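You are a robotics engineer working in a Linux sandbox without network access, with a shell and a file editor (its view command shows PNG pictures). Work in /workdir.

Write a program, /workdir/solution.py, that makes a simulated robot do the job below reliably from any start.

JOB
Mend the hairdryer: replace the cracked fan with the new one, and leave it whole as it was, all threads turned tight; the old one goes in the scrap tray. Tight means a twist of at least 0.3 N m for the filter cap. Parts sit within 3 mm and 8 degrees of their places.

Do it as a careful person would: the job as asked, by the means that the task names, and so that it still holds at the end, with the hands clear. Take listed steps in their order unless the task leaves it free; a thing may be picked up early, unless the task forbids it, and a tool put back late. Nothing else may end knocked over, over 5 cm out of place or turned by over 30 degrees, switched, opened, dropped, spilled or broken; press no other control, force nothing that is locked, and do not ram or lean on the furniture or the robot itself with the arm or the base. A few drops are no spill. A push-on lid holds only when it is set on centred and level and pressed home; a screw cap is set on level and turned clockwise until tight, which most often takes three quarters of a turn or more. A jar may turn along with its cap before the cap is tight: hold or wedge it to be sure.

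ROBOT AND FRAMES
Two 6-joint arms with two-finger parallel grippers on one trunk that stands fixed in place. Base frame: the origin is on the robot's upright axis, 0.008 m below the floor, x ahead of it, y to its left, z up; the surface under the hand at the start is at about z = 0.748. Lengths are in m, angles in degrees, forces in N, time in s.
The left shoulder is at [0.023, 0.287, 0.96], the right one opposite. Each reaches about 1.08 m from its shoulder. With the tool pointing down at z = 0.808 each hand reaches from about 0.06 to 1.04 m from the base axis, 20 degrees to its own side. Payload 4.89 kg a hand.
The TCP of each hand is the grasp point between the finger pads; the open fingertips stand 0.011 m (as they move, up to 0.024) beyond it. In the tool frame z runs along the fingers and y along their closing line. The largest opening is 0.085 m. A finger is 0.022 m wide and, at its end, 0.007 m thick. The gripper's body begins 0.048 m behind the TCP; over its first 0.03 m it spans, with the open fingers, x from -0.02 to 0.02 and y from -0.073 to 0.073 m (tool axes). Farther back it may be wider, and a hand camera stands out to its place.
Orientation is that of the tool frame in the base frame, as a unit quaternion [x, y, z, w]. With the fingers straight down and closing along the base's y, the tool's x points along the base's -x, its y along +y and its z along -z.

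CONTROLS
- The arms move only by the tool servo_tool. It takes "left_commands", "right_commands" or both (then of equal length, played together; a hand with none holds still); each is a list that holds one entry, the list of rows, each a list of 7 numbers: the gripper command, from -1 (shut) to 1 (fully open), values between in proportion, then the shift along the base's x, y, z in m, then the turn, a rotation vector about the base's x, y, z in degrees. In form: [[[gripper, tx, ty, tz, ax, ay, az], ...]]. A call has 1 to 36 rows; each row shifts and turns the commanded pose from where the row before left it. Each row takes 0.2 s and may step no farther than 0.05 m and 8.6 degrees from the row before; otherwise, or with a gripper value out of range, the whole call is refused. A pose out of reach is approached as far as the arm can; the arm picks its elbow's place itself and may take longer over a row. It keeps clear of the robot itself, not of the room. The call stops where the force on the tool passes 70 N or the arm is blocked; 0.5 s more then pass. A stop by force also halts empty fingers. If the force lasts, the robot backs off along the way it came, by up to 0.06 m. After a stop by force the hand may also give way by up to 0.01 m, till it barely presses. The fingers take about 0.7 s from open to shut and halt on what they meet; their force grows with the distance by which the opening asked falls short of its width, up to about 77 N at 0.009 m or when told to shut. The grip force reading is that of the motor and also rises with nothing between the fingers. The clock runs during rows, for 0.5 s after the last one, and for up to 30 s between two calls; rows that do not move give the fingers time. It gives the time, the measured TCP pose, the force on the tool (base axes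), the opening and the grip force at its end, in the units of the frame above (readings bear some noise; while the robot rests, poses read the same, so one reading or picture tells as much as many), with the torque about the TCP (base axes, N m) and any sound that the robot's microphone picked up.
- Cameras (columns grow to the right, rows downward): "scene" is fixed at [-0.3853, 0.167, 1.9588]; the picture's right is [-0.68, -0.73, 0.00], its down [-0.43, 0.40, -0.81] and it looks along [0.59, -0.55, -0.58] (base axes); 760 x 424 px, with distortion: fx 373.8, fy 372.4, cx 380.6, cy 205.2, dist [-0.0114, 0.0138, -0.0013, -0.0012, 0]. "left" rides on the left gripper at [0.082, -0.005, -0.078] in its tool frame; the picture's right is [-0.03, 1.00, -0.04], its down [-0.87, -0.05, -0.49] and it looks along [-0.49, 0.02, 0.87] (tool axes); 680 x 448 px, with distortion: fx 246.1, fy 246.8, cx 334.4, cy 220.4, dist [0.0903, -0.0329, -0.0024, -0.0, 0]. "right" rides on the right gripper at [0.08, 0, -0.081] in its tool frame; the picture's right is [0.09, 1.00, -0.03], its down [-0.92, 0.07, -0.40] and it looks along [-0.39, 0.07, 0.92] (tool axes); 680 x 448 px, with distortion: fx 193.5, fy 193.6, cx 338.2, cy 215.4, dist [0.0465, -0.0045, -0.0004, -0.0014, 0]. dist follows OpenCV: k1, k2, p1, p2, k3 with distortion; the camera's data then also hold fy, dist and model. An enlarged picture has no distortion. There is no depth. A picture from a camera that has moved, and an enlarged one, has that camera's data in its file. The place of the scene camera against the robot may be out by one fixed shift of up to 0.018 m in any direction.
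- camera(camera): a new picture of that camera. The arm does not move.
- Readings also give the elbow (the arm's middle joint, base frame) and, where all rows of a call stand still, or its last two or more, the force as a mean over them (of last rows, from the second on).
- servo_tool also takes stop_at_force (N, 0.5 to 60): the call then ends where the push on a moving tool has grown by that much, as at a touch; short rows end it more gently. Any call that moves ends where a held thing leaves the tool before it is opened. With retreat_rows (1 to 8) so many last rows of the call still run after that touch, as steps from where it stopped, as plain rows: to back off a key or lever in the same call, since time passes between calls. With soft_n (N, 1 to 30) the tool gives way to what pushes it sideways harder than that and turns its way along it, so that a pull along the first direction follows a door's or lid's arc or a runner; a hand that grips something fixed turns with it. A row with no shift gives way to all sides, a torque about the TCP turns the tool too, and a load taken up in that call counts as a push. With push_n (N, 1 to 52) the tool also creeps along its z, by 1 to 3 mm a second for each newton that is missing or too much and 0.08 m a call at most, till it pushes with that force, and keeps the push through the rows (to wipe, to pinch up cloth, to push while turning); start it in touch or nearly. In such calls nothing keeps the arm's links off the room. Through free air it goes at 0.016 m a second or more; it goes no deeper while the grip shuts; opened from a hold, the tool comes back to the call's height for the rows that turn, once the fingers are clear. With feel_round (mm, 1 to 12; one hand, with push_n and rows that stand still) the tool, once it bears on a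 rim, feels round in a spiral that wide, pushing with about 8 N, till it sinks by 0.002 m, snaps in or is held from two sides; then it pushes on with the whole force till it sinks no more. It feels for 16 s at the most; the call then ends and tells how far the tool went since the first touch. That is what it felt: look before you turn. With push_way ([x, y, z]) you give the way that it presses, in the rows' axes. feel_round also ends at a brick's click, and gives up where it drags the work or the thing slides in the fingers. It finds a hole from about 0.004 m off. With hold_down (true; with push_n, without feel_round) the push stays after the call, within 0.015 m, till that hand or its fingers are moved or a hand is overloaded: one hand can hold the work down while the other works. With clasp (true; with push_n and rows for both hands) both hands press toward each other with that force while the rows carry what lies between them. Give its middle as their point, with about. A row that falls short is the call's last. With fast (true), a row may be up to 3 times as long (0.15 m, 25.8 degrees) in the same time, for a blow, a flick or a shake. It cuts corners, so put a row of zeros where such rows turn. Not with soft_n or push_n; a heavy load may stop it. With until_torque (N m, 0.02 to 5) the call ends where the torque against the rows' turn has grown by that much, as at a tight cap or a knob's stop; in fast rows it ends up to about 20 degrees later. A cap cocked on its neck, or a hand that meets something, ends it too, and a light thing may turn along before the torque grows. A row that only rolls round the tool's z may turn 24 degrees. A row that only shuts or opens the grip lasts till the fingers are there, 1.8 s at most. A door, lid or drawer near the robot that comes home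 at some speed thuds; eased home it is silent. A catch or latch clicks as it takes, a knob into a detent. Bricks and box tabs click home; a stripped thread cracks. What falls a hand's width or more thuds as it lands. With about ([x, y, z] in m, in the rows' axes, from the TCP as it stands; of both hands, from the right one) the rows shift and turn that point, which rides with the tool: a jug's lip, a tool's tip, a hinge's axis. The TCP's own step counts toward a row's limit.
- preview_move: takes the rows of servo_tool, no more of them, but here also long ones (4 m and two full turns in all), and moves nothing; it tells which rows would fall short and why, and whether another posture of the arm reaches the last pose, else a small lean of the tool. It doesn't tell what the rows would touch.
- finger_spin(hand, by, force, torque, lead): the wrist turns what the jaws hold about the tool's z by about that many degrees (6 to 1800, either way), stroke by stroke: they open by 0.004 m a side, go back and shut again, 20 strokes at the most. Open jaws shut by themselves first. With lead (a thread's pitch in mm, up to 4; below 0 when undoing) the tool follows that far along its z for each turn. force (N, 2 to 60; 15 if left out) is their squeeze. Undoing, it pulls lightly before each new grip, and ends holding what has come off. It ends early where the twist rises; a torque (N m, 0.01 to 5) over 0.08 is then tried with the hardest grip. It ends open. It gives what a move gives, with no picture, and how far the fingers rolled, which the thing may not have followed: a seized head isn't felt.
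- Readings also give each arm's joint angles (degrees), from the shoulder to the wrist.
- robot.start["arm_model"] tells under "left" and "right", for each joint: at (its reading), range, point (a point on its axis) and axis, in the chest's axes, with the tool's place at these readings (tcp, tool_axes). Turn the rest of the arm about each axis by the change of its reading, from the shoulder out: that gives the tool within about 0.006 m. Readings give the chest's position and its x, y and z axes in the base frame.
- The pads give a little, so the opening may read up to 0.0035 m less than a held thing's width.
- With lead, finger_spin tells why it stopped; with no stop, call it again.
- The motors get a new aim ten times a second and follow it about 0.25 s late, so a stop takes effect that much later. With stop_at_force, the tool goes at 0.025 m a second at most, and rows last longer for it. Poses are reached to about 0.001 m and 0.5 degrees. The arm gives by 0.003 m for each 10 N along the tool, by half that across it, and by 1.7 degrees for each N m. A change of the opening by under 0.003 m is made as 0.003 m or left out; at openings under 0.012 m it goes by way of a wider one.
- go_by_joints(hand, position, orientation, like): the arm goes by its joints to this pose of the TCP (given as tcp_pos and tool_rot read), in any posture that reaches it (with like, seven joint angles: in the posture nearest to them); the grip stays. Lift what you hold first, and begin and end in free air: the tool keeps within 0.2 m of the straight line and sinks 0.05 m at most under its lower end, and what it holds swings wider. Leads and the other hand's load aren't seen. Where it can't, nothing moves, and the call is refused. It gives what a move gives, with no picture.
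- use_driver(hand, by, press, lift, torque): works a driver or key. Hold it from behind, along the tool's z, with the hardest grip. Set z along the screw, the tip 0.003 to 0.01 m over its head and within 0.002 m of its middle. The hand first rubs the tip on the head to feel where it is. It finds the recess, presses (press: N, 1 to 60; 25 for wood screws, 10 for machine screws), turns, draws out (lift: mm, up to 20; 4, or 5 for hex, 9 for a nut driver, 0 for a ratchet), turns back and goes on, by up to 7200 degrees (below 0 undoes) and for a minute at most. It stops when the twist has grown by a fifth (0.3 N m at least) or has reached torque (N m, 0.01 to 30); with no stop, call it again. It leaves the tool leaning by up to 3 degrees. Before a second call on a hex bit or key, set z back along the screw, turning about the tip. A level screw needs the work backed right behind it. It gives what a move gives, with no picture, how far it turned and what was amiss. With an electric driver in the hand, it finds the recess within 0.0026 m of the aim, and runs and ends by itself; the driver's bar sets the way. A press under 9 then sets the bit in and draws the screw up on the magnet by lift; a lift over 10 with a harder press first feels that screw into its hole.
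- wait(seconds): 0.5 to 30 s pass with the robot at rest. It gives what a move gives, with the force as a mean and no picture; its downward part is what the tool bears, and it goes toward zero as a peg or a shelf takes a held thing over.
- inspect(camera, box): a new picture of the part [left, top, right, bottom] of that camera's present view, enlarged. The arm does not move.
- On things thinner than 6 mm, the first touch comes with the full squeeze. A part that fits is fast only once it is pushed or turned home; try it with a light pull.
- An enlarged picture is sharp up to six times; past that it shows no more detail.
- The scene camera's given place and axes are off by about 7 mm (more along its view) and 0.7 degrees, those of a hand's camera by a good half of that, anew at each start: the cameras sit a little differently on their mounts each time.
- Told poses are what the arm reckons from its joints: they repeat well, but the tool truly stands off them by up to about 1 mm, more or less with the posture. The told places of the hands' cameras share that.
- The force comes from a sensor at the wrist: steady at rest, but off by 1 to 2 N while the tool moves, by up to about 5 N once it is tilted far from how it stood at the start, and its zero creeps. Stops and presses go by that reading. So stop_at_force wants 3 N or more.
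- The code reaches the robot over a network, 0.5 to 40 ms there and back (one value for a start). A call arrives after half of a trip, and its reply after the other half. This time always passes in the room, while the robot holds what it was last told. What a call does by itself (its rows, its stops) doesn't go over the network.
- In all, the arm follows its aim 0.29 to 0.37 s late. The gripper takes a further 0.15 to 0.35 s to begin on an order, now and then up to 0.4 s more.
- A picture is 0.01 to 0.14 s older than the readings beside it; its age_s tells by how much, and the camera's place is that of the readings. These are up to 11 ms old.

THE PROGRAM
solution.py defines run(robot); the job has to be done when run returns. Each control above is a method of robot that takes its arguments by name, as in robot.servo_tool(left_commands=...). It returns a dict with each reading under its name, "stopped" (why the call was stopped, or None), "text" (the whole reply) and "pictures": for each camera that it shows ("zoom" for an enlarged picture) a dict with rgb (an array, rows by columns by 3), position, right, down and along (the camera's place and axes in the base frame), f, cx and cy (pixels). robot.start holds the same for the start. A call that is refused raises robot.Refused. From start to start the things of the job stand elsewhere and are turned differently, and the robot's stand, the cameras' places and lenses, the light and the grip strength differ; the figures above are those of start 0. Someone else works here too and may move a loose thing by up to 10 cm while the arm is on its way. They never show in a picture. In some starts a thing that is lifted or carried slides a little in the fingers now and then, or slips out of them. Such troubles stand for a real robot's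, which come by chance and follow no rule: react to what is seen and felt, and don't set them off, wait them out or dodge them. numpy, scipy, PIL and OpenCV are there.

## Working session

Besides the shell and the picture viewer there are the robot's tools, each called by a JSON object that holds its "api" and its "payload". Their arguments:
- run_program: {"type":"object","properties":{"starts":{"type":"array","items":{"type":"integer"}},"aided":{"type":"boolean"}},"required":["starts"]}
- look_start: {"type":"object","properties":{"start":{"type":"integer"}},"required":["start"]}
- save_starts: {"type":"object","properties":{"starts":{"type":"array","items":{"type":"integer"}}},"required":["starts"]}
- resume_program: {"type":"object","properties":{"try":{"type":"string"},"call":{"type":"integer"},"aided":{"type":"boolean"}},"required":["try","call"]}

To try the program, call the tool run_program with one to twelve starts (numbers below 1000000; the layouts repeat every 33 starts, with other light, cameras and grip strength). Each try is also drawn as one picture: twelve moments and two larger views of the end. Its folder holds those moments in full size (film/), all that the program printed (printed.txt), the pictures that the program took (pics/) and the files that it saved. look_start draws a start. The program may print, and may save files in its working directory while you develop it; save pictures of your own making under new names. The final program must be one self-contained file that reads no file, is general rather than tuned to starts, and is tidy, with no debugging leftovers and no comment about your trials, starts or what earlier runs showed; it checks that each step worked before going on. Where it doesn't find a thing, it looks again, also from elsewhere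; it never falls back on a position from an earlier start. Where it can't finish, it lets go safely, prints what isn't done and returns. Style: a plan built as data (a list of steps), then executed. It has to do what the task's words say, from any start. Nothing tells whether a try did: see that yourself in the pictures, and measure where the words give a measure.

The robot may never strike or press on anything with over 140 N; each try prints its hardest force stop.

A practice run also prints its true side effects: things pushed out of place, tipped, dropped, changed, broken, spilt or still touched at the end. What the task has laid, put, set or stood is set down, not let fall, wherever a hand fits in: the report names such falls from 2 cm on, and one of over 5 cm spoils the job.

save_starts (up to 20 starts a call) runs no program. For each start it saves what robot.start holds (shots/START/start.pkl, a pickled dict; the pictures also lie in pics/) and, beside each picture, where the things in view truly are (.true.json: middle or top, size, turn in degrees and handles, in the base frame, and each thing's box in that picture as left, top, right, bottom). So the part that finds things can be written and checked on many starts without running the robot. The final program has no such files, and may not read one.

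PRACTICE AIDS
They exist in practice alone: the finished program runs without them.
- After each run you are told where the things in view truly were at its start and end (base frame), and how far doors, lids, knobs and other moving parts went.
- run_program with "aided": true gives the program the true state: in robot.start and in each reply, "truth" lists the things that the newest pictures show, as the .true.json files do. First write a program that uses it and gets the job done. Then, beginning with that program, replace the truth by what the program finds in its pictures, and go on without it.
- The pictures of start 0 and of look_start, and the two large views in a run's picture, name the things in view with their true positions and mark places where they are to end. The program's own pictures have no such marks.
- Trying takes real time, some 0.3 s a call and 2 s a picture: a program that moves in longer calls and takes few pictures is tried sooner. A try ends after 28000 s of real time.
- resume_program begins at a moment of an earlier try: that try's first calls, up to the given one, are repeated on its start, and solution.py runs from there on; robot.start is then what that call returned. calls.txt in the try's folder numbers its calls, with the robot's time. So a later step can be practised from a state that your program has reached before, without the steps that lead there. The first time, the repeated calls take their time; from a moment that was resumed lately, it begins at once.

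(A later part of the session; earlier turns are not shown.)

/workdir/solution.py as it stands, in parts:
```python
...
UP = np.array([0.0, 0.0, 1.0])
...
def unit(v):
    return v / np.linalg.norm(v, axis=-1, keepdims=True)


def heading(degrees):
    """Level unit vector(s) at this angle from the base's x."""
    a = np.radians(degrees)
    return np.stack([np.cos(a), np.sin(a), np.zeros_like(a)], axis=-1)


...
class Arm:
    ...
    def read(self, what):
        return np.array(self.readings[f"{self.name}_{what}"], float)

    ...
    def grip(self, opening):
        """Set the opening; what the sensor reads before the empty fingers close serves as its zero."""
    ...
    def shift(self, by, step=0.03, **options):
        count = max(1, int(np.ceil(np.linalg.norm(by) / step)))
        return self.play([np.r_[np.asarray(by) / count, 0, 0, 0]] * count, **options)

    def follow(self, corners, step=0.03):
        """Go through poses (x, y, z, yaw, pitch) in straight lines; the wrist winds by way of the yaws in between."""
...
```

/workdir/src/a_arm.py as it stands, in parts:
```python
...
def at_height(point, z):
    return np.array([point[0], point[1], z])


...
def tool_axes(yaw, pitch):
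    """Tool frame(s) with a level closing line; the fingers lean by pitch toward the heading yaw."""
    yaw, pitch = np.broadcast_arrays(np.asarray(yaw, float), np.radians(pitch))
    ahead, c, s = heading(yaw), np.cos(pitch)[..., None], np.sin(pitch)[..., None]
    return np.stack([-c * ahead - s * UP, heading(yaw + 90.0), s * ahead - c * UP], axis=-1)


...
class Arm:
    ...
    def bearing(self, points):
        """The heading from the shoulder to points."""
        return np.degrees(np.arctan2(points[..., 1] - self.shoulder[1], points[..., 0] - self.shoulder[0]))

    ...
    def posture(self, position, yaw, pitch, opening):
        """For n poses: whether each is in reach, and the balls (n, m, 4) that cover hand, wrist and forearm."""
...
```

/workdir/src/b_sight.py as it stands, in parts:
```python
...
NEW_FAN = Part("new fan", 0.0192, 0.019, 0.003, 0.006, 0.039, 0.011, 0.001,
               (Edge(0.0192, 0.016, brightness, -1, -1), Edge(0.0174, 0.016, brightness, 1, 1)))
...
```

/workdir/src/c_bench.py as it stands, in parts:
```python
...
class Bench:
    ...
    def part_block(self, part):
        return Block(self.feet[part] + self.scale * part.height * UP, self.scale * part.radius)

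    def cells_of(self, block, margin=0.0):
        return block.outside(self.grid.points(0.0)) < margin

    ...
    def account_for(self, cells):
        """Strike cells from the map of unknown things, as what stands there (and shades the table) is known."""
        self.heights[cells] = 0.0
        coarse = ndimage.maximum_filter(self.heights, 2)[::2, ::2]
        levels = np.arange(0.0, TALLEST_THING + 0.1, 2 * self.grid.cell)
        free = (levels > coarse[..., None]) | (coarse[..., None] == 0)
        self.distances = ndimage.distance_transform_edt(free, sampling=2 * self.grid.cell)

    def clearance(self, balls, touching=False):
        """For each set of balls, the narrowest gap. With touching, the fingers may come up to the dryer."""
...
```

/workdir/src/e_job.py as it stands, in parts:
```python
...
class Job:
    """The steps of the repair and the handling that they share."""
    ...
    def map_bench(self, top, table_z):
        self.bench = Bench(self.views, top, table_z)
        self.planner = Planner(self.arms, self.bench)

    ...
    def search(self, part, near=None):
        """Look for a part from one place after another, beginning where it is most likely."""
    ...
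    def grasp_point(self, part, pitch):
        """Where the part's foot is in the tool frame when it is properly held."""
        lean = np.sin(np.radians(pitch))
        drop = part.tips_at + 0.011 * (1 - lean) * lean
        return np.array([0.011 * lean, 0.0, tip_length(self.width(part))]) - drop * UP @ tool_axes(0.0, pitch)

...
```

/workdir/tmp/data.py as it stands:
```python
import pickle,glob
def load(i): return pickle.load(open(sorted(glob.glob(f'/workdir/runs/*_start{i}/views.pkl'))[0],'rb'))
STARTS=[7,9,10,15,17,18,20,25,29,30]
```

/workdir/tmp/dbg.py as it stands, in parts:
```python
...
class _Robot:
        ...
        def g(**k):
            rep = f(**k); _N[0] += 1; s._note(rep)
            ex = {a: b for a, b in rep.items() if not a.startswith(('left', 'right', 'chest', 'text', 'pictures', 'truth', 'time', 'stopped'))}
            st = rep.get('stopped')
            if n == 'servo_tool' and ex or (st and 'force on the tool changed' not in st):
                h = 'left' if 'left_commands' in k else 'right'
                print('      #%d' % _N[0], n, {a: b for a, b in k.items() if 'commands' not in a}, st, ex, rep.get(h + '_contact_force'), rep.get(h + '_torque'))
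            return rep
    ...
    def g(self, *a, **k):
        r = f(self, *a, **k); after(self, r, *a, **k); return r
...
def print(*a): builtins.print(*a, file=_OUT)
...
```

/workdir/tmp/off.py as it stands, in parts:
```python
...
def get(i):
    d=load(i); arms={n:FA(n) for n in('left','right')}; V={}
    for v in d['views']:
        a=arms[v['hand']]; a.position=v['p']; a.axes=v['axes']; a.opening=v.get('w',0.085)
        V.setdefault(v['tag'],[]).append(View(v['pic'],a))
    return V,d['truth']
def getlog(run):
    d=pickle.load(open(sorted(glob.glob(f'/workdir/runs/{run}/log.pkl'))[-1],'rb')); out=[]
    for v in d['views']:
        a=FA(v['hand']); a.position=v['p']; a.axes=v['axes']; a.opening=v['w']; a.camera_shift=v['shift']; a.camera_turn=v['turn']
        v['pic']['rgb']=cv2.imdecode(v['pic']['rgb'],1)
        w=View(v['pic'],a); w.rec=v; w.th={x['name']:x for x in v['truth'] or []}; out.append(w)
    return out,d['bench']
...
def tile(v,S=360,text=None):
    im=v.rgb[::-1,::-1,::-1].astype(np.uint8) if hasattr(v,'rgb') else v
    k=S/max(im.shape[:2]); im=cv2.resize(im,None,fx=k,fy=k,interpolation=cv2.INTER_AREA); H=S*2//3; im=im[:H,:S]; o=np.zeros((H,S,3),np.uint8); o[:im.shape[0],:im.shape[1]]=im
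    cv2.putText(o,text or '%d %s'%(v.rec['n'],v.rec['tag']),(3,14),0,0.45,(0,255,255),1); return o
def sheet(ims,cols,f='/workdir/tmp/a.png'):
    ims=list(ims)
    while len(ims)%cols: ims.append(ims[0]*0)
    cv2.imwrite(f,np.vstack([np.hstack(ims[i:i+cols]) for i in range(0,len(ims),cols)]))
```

```bash
cd /workdir && for s in 9 5; do echo "=== $s"; grep -v MOVED runs/021_start$s/log.txt | sed -n '/^pull the/,$p' | grep -v '^  File\|^    [~a-z]\|close filter' | sed 's/; the commanded pose is now the measured one//' | cut -c1-300 ; done; grep -h 'bench' runs/021_start*/log.txt | awk 'NR%2==0' | sed 's/array//g' | cut -c1-250
```

```text
=== 9
pull the cracked fan off
    #295 travel right [ 92.3   4.  -62.6] yaw 98 pitch 30 score 17.6
    #302 travel left [  0.    0.  -38.8] yaw -30 pitch 10 score 21.6
    #313 close cracked fan w 38.1 of 38.2 72.7 [-0.7 -1.5  0. ]
      #314 servo_tool {'stop_at_force': 50} None {'heard': 'pop'} [-0.4, -1.1, -0.3] [0.14, -0.05, 0.04]
lay the cracked fan in the scrap tray
    #327 travel left [  49.  -122.  -172.9] yaw 5 pitch 10 score 6.5
    #328 in hand cracked fan match 0.93 tilt 0.9 y 0.2 change [-0.6  0.   1.3] vs truth [ 0.7 -0.4 -0.8] 0
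    #333 lower -1.0 [-0.4 -0.5  1.6]
    #336 locate left cracked fan 0.025 ('vs guess', array([-0.8, -0.3,  0. ]), 'vs truth', array([-0.2,  0.1,  0.1]))
put the new fan on the shaft
    #345 travel left [ -55.9  113.2 -176.9] yaw -15 pitch 0 score 27.9
    #347 locate left new fan 0.025 ('vs guess', array([ 0.2, -0.2,  0. ]), 'vs truth', array([-0. ,  0.3,  0.1]))
    #356 close new fan w 37.2 of 38.2 34.7 [ 0.2  0.  -0.3]
    #365 travel left [  0.    0.  -38.8] yaw -20 pitch 0 score 24.2
    #366 in hand new fan match 0.78 tilt 0.8 y 0.2 change [-1.   0.   1.1] vs truth [ 0.7 -0.8 -1.1] 1
    #370 lower 0.0 [-0.6 -0.3  1.4]
    #373 locate left new fan 0.01 ('vs guess', array([0.3, 0.5, 0. ]), 'vs truth', array([-0. , -0.2,  0.2]))
press the new fan home
    #381 travel left [  0.    0.  -18.9] yaw -30 pitch 0 score 15.9
      #383 servo_tool {'push_n': 20} None {'heard': 'snap'} [-3.9, 0.4, 19.9] [0.16, -0.01, 0.02]
    #390 travel left [  0.    0.  -38.8] yaw -30 pitch 0 score 24.2
    #400 close new fan w 38.1 of 38.2 42.5 [-0.4  0.2  0.4]
    #403 fast True
put the fan guard and the lint filter back
    #413 travel left [  -5.   220.  -176.9] yaw -15 pitch 0 score 29.0
    #415 locate left fan guard 0.025 ('vs guess', array([-0.3, -0.3,  0. ]), 'vs truth', array([-0.6,  0.1,  0.1]))
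    #424 close fan guard w 44.4 of 45.7 28.6 [-0.3  0.  -0.1]
    #433 travel left [  0.    0.  -42.7] yaw -30 pitch 0 score 24.2
    #434 in hand fan guard match 0.78 tilt 2.2 y -0.0 change [ 0.4 -0.  -6.8] vs truth [-0.7  0.2  2.1] 0
    #438 travel left [  0.    0.  -42.7] yaw -30 pitch 0 score 24.2
    #439 in hand fan guard match 0.82 tilt 2.9 y 0.0 change [ 0.2  0.  -0.7] vs truth [-0.6  0.2  4. ] 1
    #443 lower 22.6 [-0.2 -0.7  1.1]
      #444 servo_tool {'push_n': 10, 'feel_round': 1, 'push_way': [0, 0, -1]} None {'the left tool went since the first touch': [0.0, 0.0004, -0.003]} [-1.8, 0.0, 9.0] [-0.01, 0.07, -0.04]
    #446 lower 3.2 [-0.3 -0.9  0.9]
      #447 servo_tool {'push_n': 10, 'feel_round': 2, 'push_way': [0, 0, -1]} None {'the left tool went since the first touch': [-0.002, 0.0015, -0.0001]} [-0.2, -3.4, 7.0] [-0.05, -0.06, -0.07]
    #449 lower 3.1 [-0.1 -1.5  0.6]
      #450 servo_tool {'push_n': 10, 'feel_round': 3, 'push_way': [0, 0, -1]} None {'the left tool went since the first touch': [0.0009, -0.0009, -0.0003]} [-0.8, -1.0, 7.1] [0.1, 0.13, 0.05]
    #452 lower 2.7 [-0.1 -0.9  0.1]
      #453 servo_tool {'push_n': 10, 'feel_round': 4, 'push_way': [0, 0, -1]} None {'the left tool went since the first touch': [-0.0012, 0.0014, -0.0002]} [1.3, -2.9, 6.3] [-0.14, 0.03, 0.01]
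Traceback (most recent call last):
<run_path>.Failed: the fan guard does not go into its seat

{'new fan': ([0.78, 0.007, 0.885], 2), 'filter cap': ([0.672, -0.001, 0.764], 0), 'fan guard': ([0.779, 0.007, 0.89], 1), 'lint filter': ([0.779, 0.007, 0.906], 1), 'cracked fan': ([0.83, -0.119, 0.75], 0)}
calls 456 cpu 24
=== 5
pull the cracked fan off
    #292 travel left [ 93.4  -0.8 -63.3] yaw -93 pitch 30 score 17.7
    #299 travel right [  0.    0.  -39.2] yaw 27 pitch 0 score 21.8
    #309 close cracked fan w 38.3 of 38.6 52.6 [-0.9 -2.   2.9]
      #310 servo_tool {'stop_at_force': 50} None {'heard': 'pop'} [-0.2, 0.1, 0.0] [0.0, 0.0, 0.03]
lay the cracked fan in the scrap tray
    #323 travel right [  31.1  161.9 -174.8] yaw 45 pitch 0 score 19.1
    #324 in hand cracked fan match 0.90 tilt 0.4 y -0.3 change [-0.6 -0.   1.3] vs truth [ 0.4  0.6 -0.6] 1
    #329 lower -1.2 [-0.4  0.   0.4]
    #332 locate right cracked fan 0.025 ('vs guess', array([-0.5, -1.3,  0. ]), 'vs truth', array([-0.2, -0.4, -0.1]))
put the new fan on the shaft
    #343 travel left [ -50.   -84.4 -178.8] yaw 27 pitch 0 score 15.6
    #345 locate left new fan 0.025 ('vs guess', array([0.3, 0.2, 0. ]), 'vs truth', array([ 0.4, -0.2, -0.1]))
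    #352 close new fan w 38.3 of 38.6 44.6 [0.5 0.  0.3]
    #361 travel left [  0.    0.  -39.2] yaw 33 pitch 0 score 24.2
    #362 in hand new fan match 0.79 tilt 0.2 y -0.1 change [-0.2  0.   0.8] vs truth [ 0.4  0.4 -0.5] 1
    #366 lower 0.5 [-0.3  0.4  0.5]
    #369 locate left new fan 0.01 ('vs guess', array([ 0.4, -0.5,  0. ]), 'vs truth', array([ 0.5, -0.5, -0.5]))
press the new fan home
    #381 travel right [  0.    0.  -19.1] yaw 27 pitch 0 score 16.6
      #383 servo_tool {'push_n': 20} None {'heard': 'snap'} [-3.9, -1.8, 19.6] [0.01, 0.1, 0.03]
    #390 travel right [  0.    0.  -39.2] yaw 27 pitch 0 score 24.2
    #400 close new fan w 38.3 of 38.6 43.9 [-0.5 -0.4  2.6]
    #403 fast True
put the fan guard and the lint filter back
    #415 travel left [ -95.  -185.  -178.8] yaw -50 pitch 0 score 29.0
    #417 locate left fan guard 0.025 ('vs guess', array([ 0.3, -0.8,  0. ]), 'vs truth', array([ 0.4,  0.2, -0.1]))
    #426 close fan guard w 45.5 of 46.2 32.2 [ 0.1  0.3 -0.7]
    #434 travel left [  0.    0.  -43.2] yaw -37 pitch 0 score 24.2
    #435 in hand fan guard match 0.82 tilt 0.4 y -0.1 change [ 0.9  0.  -1.9] vs truth [-0.9  0.3  2.5] 0
    #439 lower 4.4 [-0.1  1.2  0.5]
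      #440 servo_tool {'push_n': 10, 'feel_round': 1, 'push_way': [0, 0, -1]} None {'the left tool went since the first touch': [-0.0001, -0.0003, 0.0]} [-1.2, 2.1, 6.8] [-0.09, 0.07, -0.04]
    #442 lower 2.0 [0.2 1.6 0.4]
      #443 servo_tool {'push_n': 10, 'feel_round': 2, 'push_way': [0, 0, -1]} None {'the left tool went since the first touch': [-0.0019, 0.0029, -0.0001]} [-1.0, -0.8, 8.5] [-0.11, 0.02, -0.15]
    #445 lower 2.1 [-1.2  0.2  0.7]
      #446 servo_tool {'push_n': 10, 'feel_round': 3, 'push_way': [0, 0, -1]} None {'the left tool went since the first touch': [-0.0009, -0.0012, -0.0002]} [2.2, 1.6, 6.9] [-0.11, -0.03, -0.02]
    #448 lower 1.6 [0.3 1.1 1.4]
    #451 locate left fan guard 0.01 ('vs guess', array([-0.6, -0.1,  0. ]), 'vs truth', array([-0.4, -0.1, -0.5]))
set the filter cap on its thread
    #456 travel left [-110.    70.  -178.8] yaw -37 pitch 0 score 28.8
    #458 locate left filter cap 0.025 ('vs guess', array([-0.1,  0.7,  0. ]), 'vs truth', array([ 0.1, -0.3, -0.1]))
    #473 travel left [  0.    0.  -54.2] yaw -37 pitch 0 score 24.0
    #474 in hand filter cap match 1.00 tilt 0.5 y -0.6 change [ 0.2  0.  -0.2] vs truth [ 0.7 -0.4  0.4] 1
    #478 lower 6.7 [0.2 1.5 1.4]
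    #481 locate left filter cap 0.01 ('vs guess', array([ 0.7, -0.6,  0. ]), 'vs truth', array([ 0.8, -0.6, -0.5]))
screw the filter cap tight
    #491 travel right [  0.    0.  -51.2] yaw 91 pitch 0 score -38.8
      #571 servo_tool {'push_n': 4, 'until_torque': 0.15} stopped in row 33 (right hand): the torque grew by the amount asked {} [0.0, -0.1, 0.7] [0.06, 0.05, 0.0]
      twist 0.03
      twist 0.18
      twist 0.15
      twist 0.17
      twist 0.16
      twist 0.16
      twist 0.21
      twist 0.20
      twist 0.21
      twist 0.25
      twist 0.25
      twist 0.26
      twist 0.25
      twist 0.25
      twist 0.28
      twist 0.23
      twist 0.29
      twist 0.33
      twist 0.31
      twist 0.32
      twist 0.35
      twist 0.36
      twist 0.37
      twist 0.37
      twist 0.36
      twist 0.40
      twist 0.41
      twist 0.37
      twist 0.38
      twist 0.39
      #612 servo_tool {'push_n': 4, 'until_torque': 0.15} stopped in row 2 (right hand): the torque grew by the amount asked {} [-0.2, -0.1, 0.0] [-0.03, 0.0, -0.04]
      twist -0.02
      twist 0.02
      twist 0.36
      twist 0.35
      twist 0.35
      twist 0.75
take the hands clear
calls 628 cpu 23
    bench [822. -48. 921.] table 739.4 scale 1.020 heading -2.5 ([0.819, -0.051, 0.902], [0.874, 0.929]) [0.749, 0.768] [(([0., 0., 0.]), ([0., 0., 0.])), (([0., 0., 0.]), ([0., 0., 0.]))]
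look the bench over
    bench [792.   45.6 925.4] table 749.4 scale 0.989 heading 3.5 ([0.792, 0.046, 0.899], [0.872, 0.926]) [0.75, 0.768] [(([-1.7,  1.3, -0.2]), ([-0.2, -0.2,  0. ])), (([ 2.4,  1.1, -0.5]), ([ 0.1, -0.3, -0.1]))]
    bench [ 842.  -191.8  927. ] table 745.4 scale 1.020 heading -6.0 ([0.847, -0.195, 0.9], [0.872, 0.927]) [0.746, 0.765] [(([0., 0., 0.]), ([0., 0., 0.])), (([0., 0., 0.]), ([0., 0., 0.]))]
look the bench over
    bench [749.4 112.7 926.1] table 744.2 scale 1.022 heading 2.0 ([0.749, 0.113, 0.899], [0.871, 0.926]) [0.744, 0.763] [(([-5.3,  6.6, 10.6]), ([-0.2, -0.2, -0.2])), (([-1.8, -0.2, -3.7]), ([0.5, 0.2, 0.1]))]
    bench [818.   77.5 933. ] table 751.4 scale 1.020 heading 1.0 ([0.818, 0.075, 0.907], [0.879, 0.936]) [0.748, 0.768] [(([0., 0., 0.]), ([0., 0., 0.])), (([0., 0., 0.]), ([0., 0., 0.]))]
look the bench over
    bench [792.9 -26.  916. ] table 732.1 scale 1.033 heading -3.0 ([0.792, -0.026, 0.888], [0.86, 0.916]) [0.733, 0.752] [(([-1. ,  0.5,  6.5]), ([ 0.1, -0.6,  0. ])), (([ 2.7,  3.9, -4.9]), ([ 0.1, -0.4,  0. ]))]
    bench [ 782.  -132.7  921. ] table 739.4 scale 1.020 heading -1.5 ([0.781, -0.133, 0.898], [0.871, 0.925]) [0.747, 0.766] [(([0., 0., 0.]), ([0., 0., 0.])), (([0., 0., 0.]), ([0., 0., 0.]))]
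look the bench over
    bench [737.1 -82.  908.7] table 729.9 scale 1.005 heading -0.5 ([0.737, -0.082, 0.882], [0.854, 0.909]) [0.73, 0.749] [(([1. , 3.2, 1.5]), ([ 0.4,  0.2, -0. ])), (([-2. ,  2. ,  5.1]), ([ 0.2, -0.1, -0. ]))]
    bench [832.  145.6 927. ] table 745.4 scale 1.020 heading 3.0 ([0.835, 0.147, 0.897], [0.868, 0.926]) [0.736, 0.756] [(([0., 0., 0.]), ([0., 0., 0.])), (([0., 0., 0.]), ([0., 0., 0.]))]
    foot = self.carry(arm, *self.bench.tray_places())
    bench [ 778.  -112.3  909. ] table 727.4 scale 1.020 heading -2.5 ([0.779, -0.114, 0.888], [0.861, 0.915]) [0.739, 0.757] [(([0., 0., 0.]), ([0., 0., 0.])), (([0., 0., 0.]), ([0., 0., 0.]))]
look the bench over
    bench [ 748.8 -170.1  926. ] table 742.3 scale 1.032 heading -6.0 ([0.749, -0.171, 0.898], [0.87, 0.926]) [0.742, 0.761] [(([ 1. , -0.1, -3.1]), ([-0.4, -0.2, -0.3])), (([ 1.5, -1.2,  0.1]), ([-0.2, -0.1,  0. ]))]
    bench [780.    3.1 915. ] table 733.4 scale 1.020 heading 4.0 ([0.781, 0.003, 0.887], [0.86, 0.914]) [0.737, 0.756] [(([0., 0., 0.]), ([0., 0., 0.])), (([0., 0., 0.]), ([0., 0., 0.]))]
```

```bash
cd /workdir/tmp && cat > t9.py <<'E'
from off import *
ims=[]
for s in (1,2,4,7,8,15):
    V,b=getlog(f'021_start{s}')
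    L=[v for v in V if v.rec.get('part')=='fan guard' and v.rec['tag']=='locate']
    ims.append(tile(L[1],400,f'{s} {L[1].rec["n"]}'))
V,b=getlog('021_start3'); ims+= [tile(v,400) for v in V[-2:]]
V,b=getlog('021_start15'); ims+= [tile(v,400) for v in V[-6:-4]]
V,b=getlog('021_start25'); ims+= [tile(v,400) for v in V if v.rec['n'] in(335,)]
V,b=getlog('021_start9'); ims+= [tile(v,400) for v in V if v.rec['n'] in(439,)]
sheet(ims,4)
E
python t9.py; grep -il 'buckl' ../runs/*/* 2>/dev/null | head -3; ls ../runs/021_start10/film
```

```text
00_0s.png
01_26s.png
02_53s.png
03_71s.png
04_96s.png
05_127s.png
06_163s.png
07_202s.png
08_251s.png
09_298s.png
10_373s.png
11_452s.png
```

View /workdir/tmp/a.png

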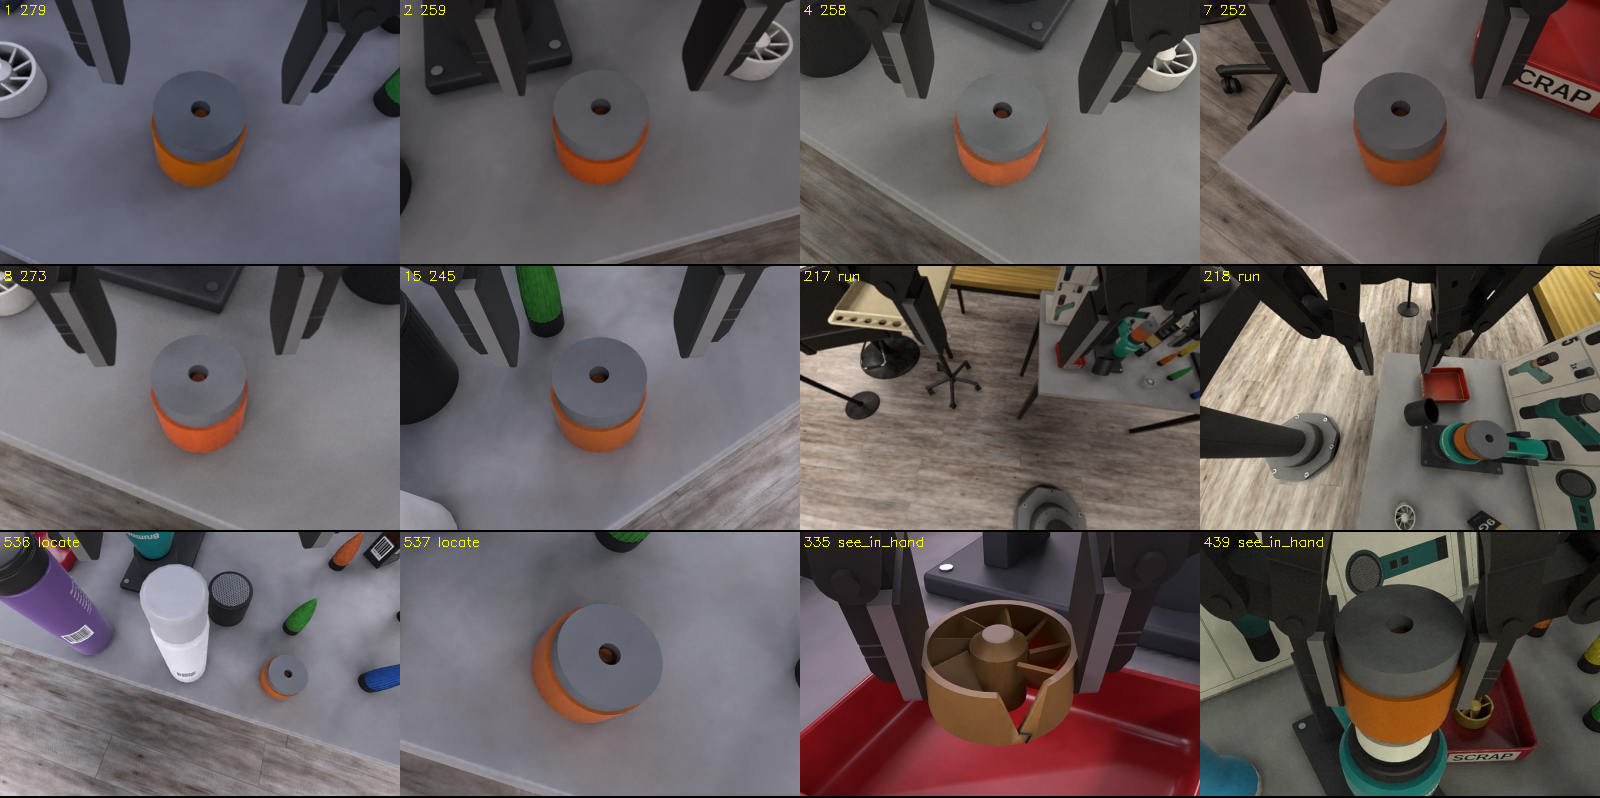

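View /workdir/runs/021_start10/film.png

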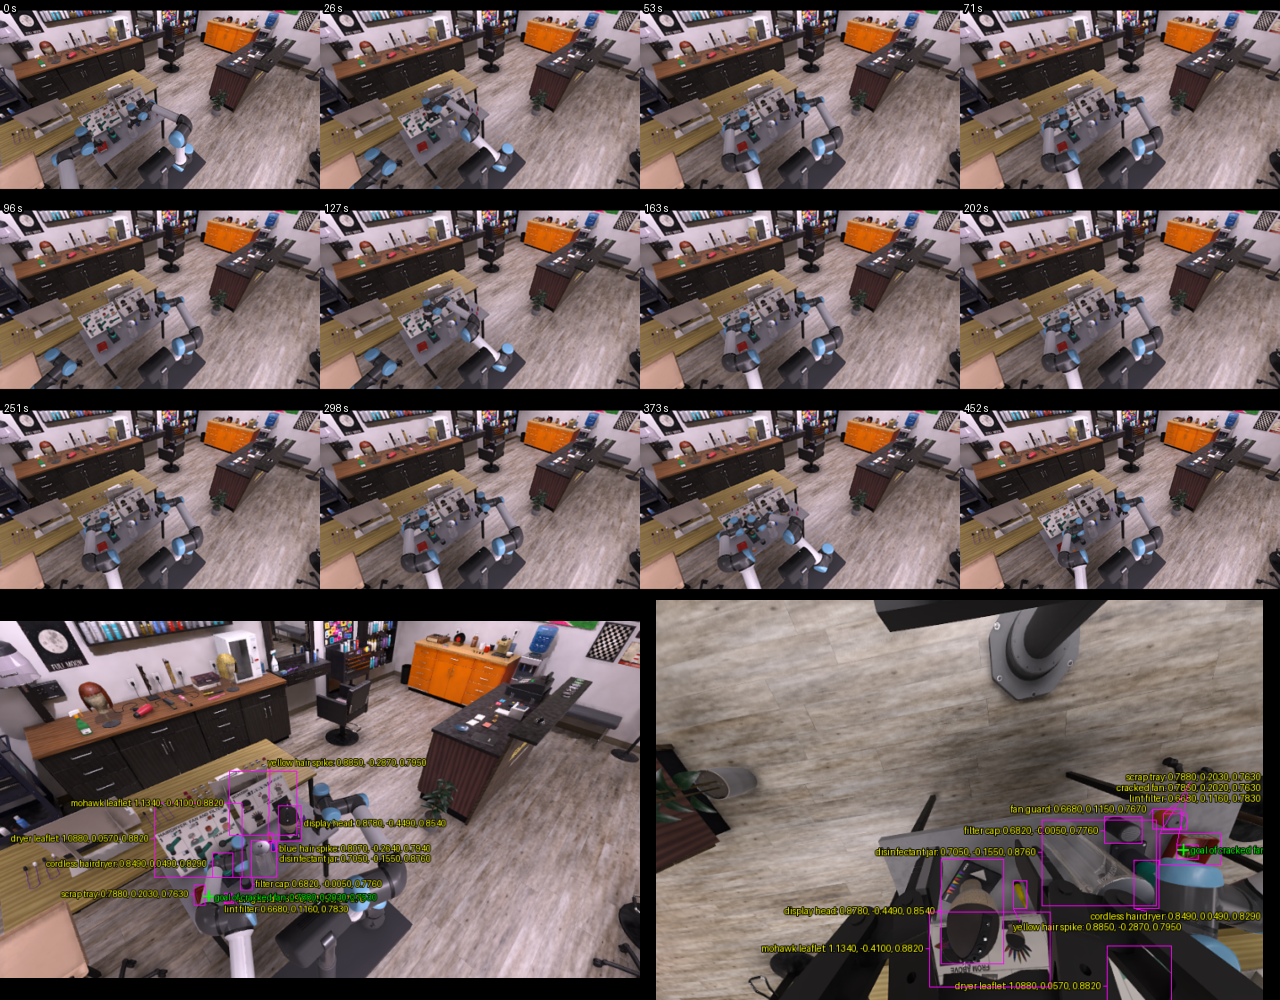

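```bash
cd /workdir/tmp && cat >> off.py <<'E'
import types,re
def getjob(run):
    V,b=getlog(run); n=int(re.search(r'start(\d+)',run).group(1))
    st=pickle.load(open(f'/workdir/shots/{n%33}/start.pkl','rb')); job=Job(types.SimpleNamespace(start=st))
    for a in job.arms:
        last=[v for v in V if v.rec['hand']==a.name][-1]; a.camera_shift=last.rec['shift']; a.camera_turn=last.rec['turn']
        for v in V:
            if v.rec['hand']==a.name: v.arm=a
    job.views=[v for v in V if v.rec['tag']=='survey']; job.map_bench(b['top'],b['table_z'])
    th={}
    for v in V: th.update(v.th)
    return job,V,th
E
cat > t10.py <<'E'
from off import *
np.set_printoptions(precision=3)
job,V,th=getjob('021_start10'); B=job.bench
v=V[-2]; print(v.rec['hand'],v.tcp,v.tool[:,2])
B.feet={}
a=job.arms[0]; ok,balls=a.posture(v.tcp,0,30,0.052)
for b in balls[0][16:]: print(b-np.r_[B.top,0],B.clearance(b[None,None]))
m=a.robot.start['arm_model']['left']; print(np.array(m['point']),np.array(m['axis']),m['at'])
for run in ('021_start10','021_start25'):
    job,V,th=getjob(run); B=job.bench; f=at_height(th['new fan']['centre'],B.table_z)
    B.feet={NEW_FAN:f}; B.account_for(B.cells_of(B.part_block(NEW_FAN),0.02)); B.feet={}
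    for a in job.arms:
        for p in (0,10,15,20,30):
            yaws=a.bearing(f)+np.arange(-90,91,15.); pos=f-tool_axes(yaws,p)@job.grasp_point(NEW_FAN,p)
            ok,balls=a.posture(pos,yaws,p,.052); g=np.array([B.clearance(balls[:,k:k+1]) for k in range(balls.shape[1])])
            print(run,a.name,p,' '.join('%4d/%-2d'%(g[:,i].min()*1e3,g[:,i].argmin()) if ok[i] else '   -   ' for i in range(len(yaws))))
E
python t10.py
```

```text
left [ 0.916 -0.067  0.793] [ 0.506  0.003 -0.863]
[-0.037 -0.094  0.054  0.046] [0.017]
[-0.077 -0.076  0.03   0.046] [0.028]
[-0.049 -0.015  0.03   0.046] [0.018]
[-0.021  0.046  0.03   0.046] [0.017]
[-0.061  0.065  0.045  0.046] [0.051]
[-0.102  0.084  0.059  0.046] [0.092]
[-0.143  0.102  0.073  0.046] [0.135]
[-0.184  0.121  0.087  0.046] [0.18]
[[0.06  0.42  0.   ]
 [0.046 0.283 0.   ]
 [0.046 0.283 0.   ]
 [0.031 0.416 0.424]
 [0.42  0.376 0.441]
 [0.407 0.249 0.441]
 [0.507 0.239 0.341]] [[ 0.     0.    -1.   ]
 [ 0.102  0.995  0.   ]
 [ 0.     0.     0.   ]
 [ 0.102  0.995  0.   ]
 [-0.102 -0.995  0.   ]
 [ 0.995 -0.102 -0.   ]
 [ 0.     0.     1.   ]] [5.88, -3.84, 0.01, 91.31, 87.46, 89.99, 5.86]
021_start10 left 0    -       -       -       -       -       -       -       -       -       -       -       -       -   
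021_start10 left 10    -       -       -       -       -       -       -       -       -       -       -       -       -   
021_start10 left 15    -       -       -       -       -       -       -       -       -       -       -       -       -   
021_start10 left 20    -       -       -       -       -     -16/9     5/9     -       -       -       -       -       -   
021_start10 left 30    -       -       -     -31/9   -31/9   -24/9    -3/9    -1/18    1/19    -       -       -       -   
021_start10 right 0    -       -       -       -       -       -       -       -       -       -       -       -       -   
021_start10 right 10    -       -     -13/21   -8/21   -5/18   -6/18   -9/17   -8/17   -3/17   -4/4   -13/6     -       -   
021_start10 right 15    -       -     -23/21  -18/18  -24/18  -26/18  -28/17  -26/17  -20/17   -6/17  -10/6     -       -   
021_start10 right 20    -     -34/21  -36/20  -35/20  -42/18  -44/18  -46/17  -43/17  -32/17  -14/19  -25/19  -25/19    -   
021_start10 right 30    -     -46/20  -46/20  -46/18  -46/18  -46/17  -46/17  -46/17  -43/17  -24/19  -46/19  -46/19    -   
021_start25 left 0    -       -       -       -       -       -       -       -       -       -       -       -       -   
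021_start25 left 10    -       -       -       -       -       -       -       -       -       -       -       -       -   
021_start25 left 15    -       -       -       -       -       -       -       -       -       -       -       -       -   
021_start25 left 20    -       -       -       -       -       -       -       -       -       -       -       -       -   
021_start25 left 30    -       -       -       -     -31/9   -20/9   -12/18  -14/18    -       -       -       -       -   
021_start25 right 0    -       -       -       -       -       -       -       -       -       -       -       -       -   
021_start25 right 10    -       -       -       -       -       -       -       -       -       -       -       -       -   
021_start25 right 15    -       -       -       -       -       -     -19/17    -       -       -       -       -       -   
021_start25 right 20    -       -       -       -     -45/17  -45/17  -36/17  -18/20  -33/20    -       -       -       -   
021_start25 right 30    -       -       -     -46/18  -46/17  -46/17  -32/17  -31/19  -46/19  -46/20    -       -       -   
```

```bash
cd /workdir && cat > tmp/e10.py <<'E'

def run(robot):
    job=Job(robot); L,a=job.arms
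    th={t['name']:t for t in robot.start['truth']}; c=at_height(th['filter cap']['centre'],th['filter cap']['foot_top_z'][1])
    L.follow([L.rest]); a.grip(0.0)
    p=80
    def tcp(da,dc,h):
        w1=c.copy()
        for _ in range(8):
            pan=a.bearing(w1); w1=c-da*heading(pan)-dc*heading(pan+90)+h*UP
        ax=tool_axes(pan,p); w2=w1+0.134*heading(pan+90); link=unit(np.cross(ax[:,2],heading(pan+90)))
        return np.r_[w2+0.1*link+0.242*ax[:,2],pan,p]
    a.follow([np.r_[0.7,-0.25,1.25,10,40]]); a.follow([tcp(0,0,0.2)])
    print(a.read('joint angles'),a.read('elbow'),a.balls[19:21])
    for da,dc in [(0,0),(0,-.05),(0,-.08),(0,.05),(0,.09),(0,.134),(0,.19),(.05,0),(.08,0),(-.06,0),(-.06,.06),(-.06,-.06),(-.06,.134)]:
        a.follow([tcp(da,dc,0.12)])
        for h in np.arange(0.10,0.015,-0.002):
            q=tcp(da,dc,h); r=a.shift(q[:3]-a.position)
            k=[x for x in r if 'leant' in x]
            if k or r['stopped']: break
        print(da,dc,'%.3f'%h,k,r['stopped'])
        a.follow([tcp(da,dc,0.12)])
E
cat src/[a-z]_*.py tmp/e10.py > solution.py
```

```text
(no output)
```

{"api": "run_program", "payload": {"starts": [8], "aided": true}}

```text
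start 8: the program ran to its end; ended at 364 s after 384 calls; force stops 0; side effects: none; picture: runs/022_start8/film.png
truly, at the start (base frame, m): new fan middle [0.678, -0.068, 0.752], turned -30.0 degrees; filter cap middle [0.749, -0.171, 0.898], turned -96.0 degrees; scrap tray inside top [0.807, -0.021, 0.746], turned -100.0 degrees; green hair spike middle [0.657, -0.371, 0.783], turned -70.0 degrees; blue hair spike middle [0.637, -0.464, 0.788], turned -127.0 degrees; cordless hairdryer middle [0.807, -0.177, 0.824], turned -96.0 degrees; scrap tray middle [0.807, -0.021, 0.756], turned -100.0 degrees
truly, at the end (base frame, m): new fan middle [0.678, -0.068, 0.752], turned -30.0 degrees; filter cap middle [0.749, -0.17, 0.898], turned -96.0 degrees; scrap tray inside top [0.807, -0.021, 0.746], turned -100.0 degrees; dryer leaflet middle [1.028, -0.199, 0.865], turned -95.0 degrees; cordless hairdryer middle [0.808, -0.177, 0.824], turned -96.0 degrees; scrap tray middle [0.807, -0.021, 0.756], turned -100.0 degrees
[ 2.000e+01  5.490e+01  0.000e+00  4.650e+01  1.815e+02  9.040e+01
 -1.000e-01] [ 0.3839 -0.2938  1.2039] [[ 0.74792706 -0.16927499  1.12637503  0.046     ]
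 [ 0.70460435 -0.18507088  1.13566986  0.046     ]]
0 0 0.062 ['the right forearm leant on something, up to 5 N'] None
0 -0.05 0.052 ['the right forearm leant on something, up to 8 N'] None
0 -0.08 0.016 [] None
0 0.05 0.058 ['the right forearm leant on something, up to 9 N'] None
0 0.09 0.056 ['the right forearm leant on something, up to 8 N'] None
0 0.134 0.058 ['the right forearm leant on something, up to 10 N'] None
0 0.19 0.050 ['the right forearm leant on something, up to 5 N'] None
0.05 0 0.060 ['the right forearm leant on something, up to 9 N'] None
0.08 0 0.040 ['the right forearm leant on something, up to 4 N'] None
-0.06 0 0.052 ['the right forearm leant on something, up to 5 N'] None
-0.06 0.06 0.032 ['the right forearm leant on something, up to 6 N'] None
-0.06 -0.06 0.036 ['the right forearm leant on something, up to 7 N'] None
-0.06 0.134 0.048 ['the right forearm leant on something, up to 8 N'] None
```

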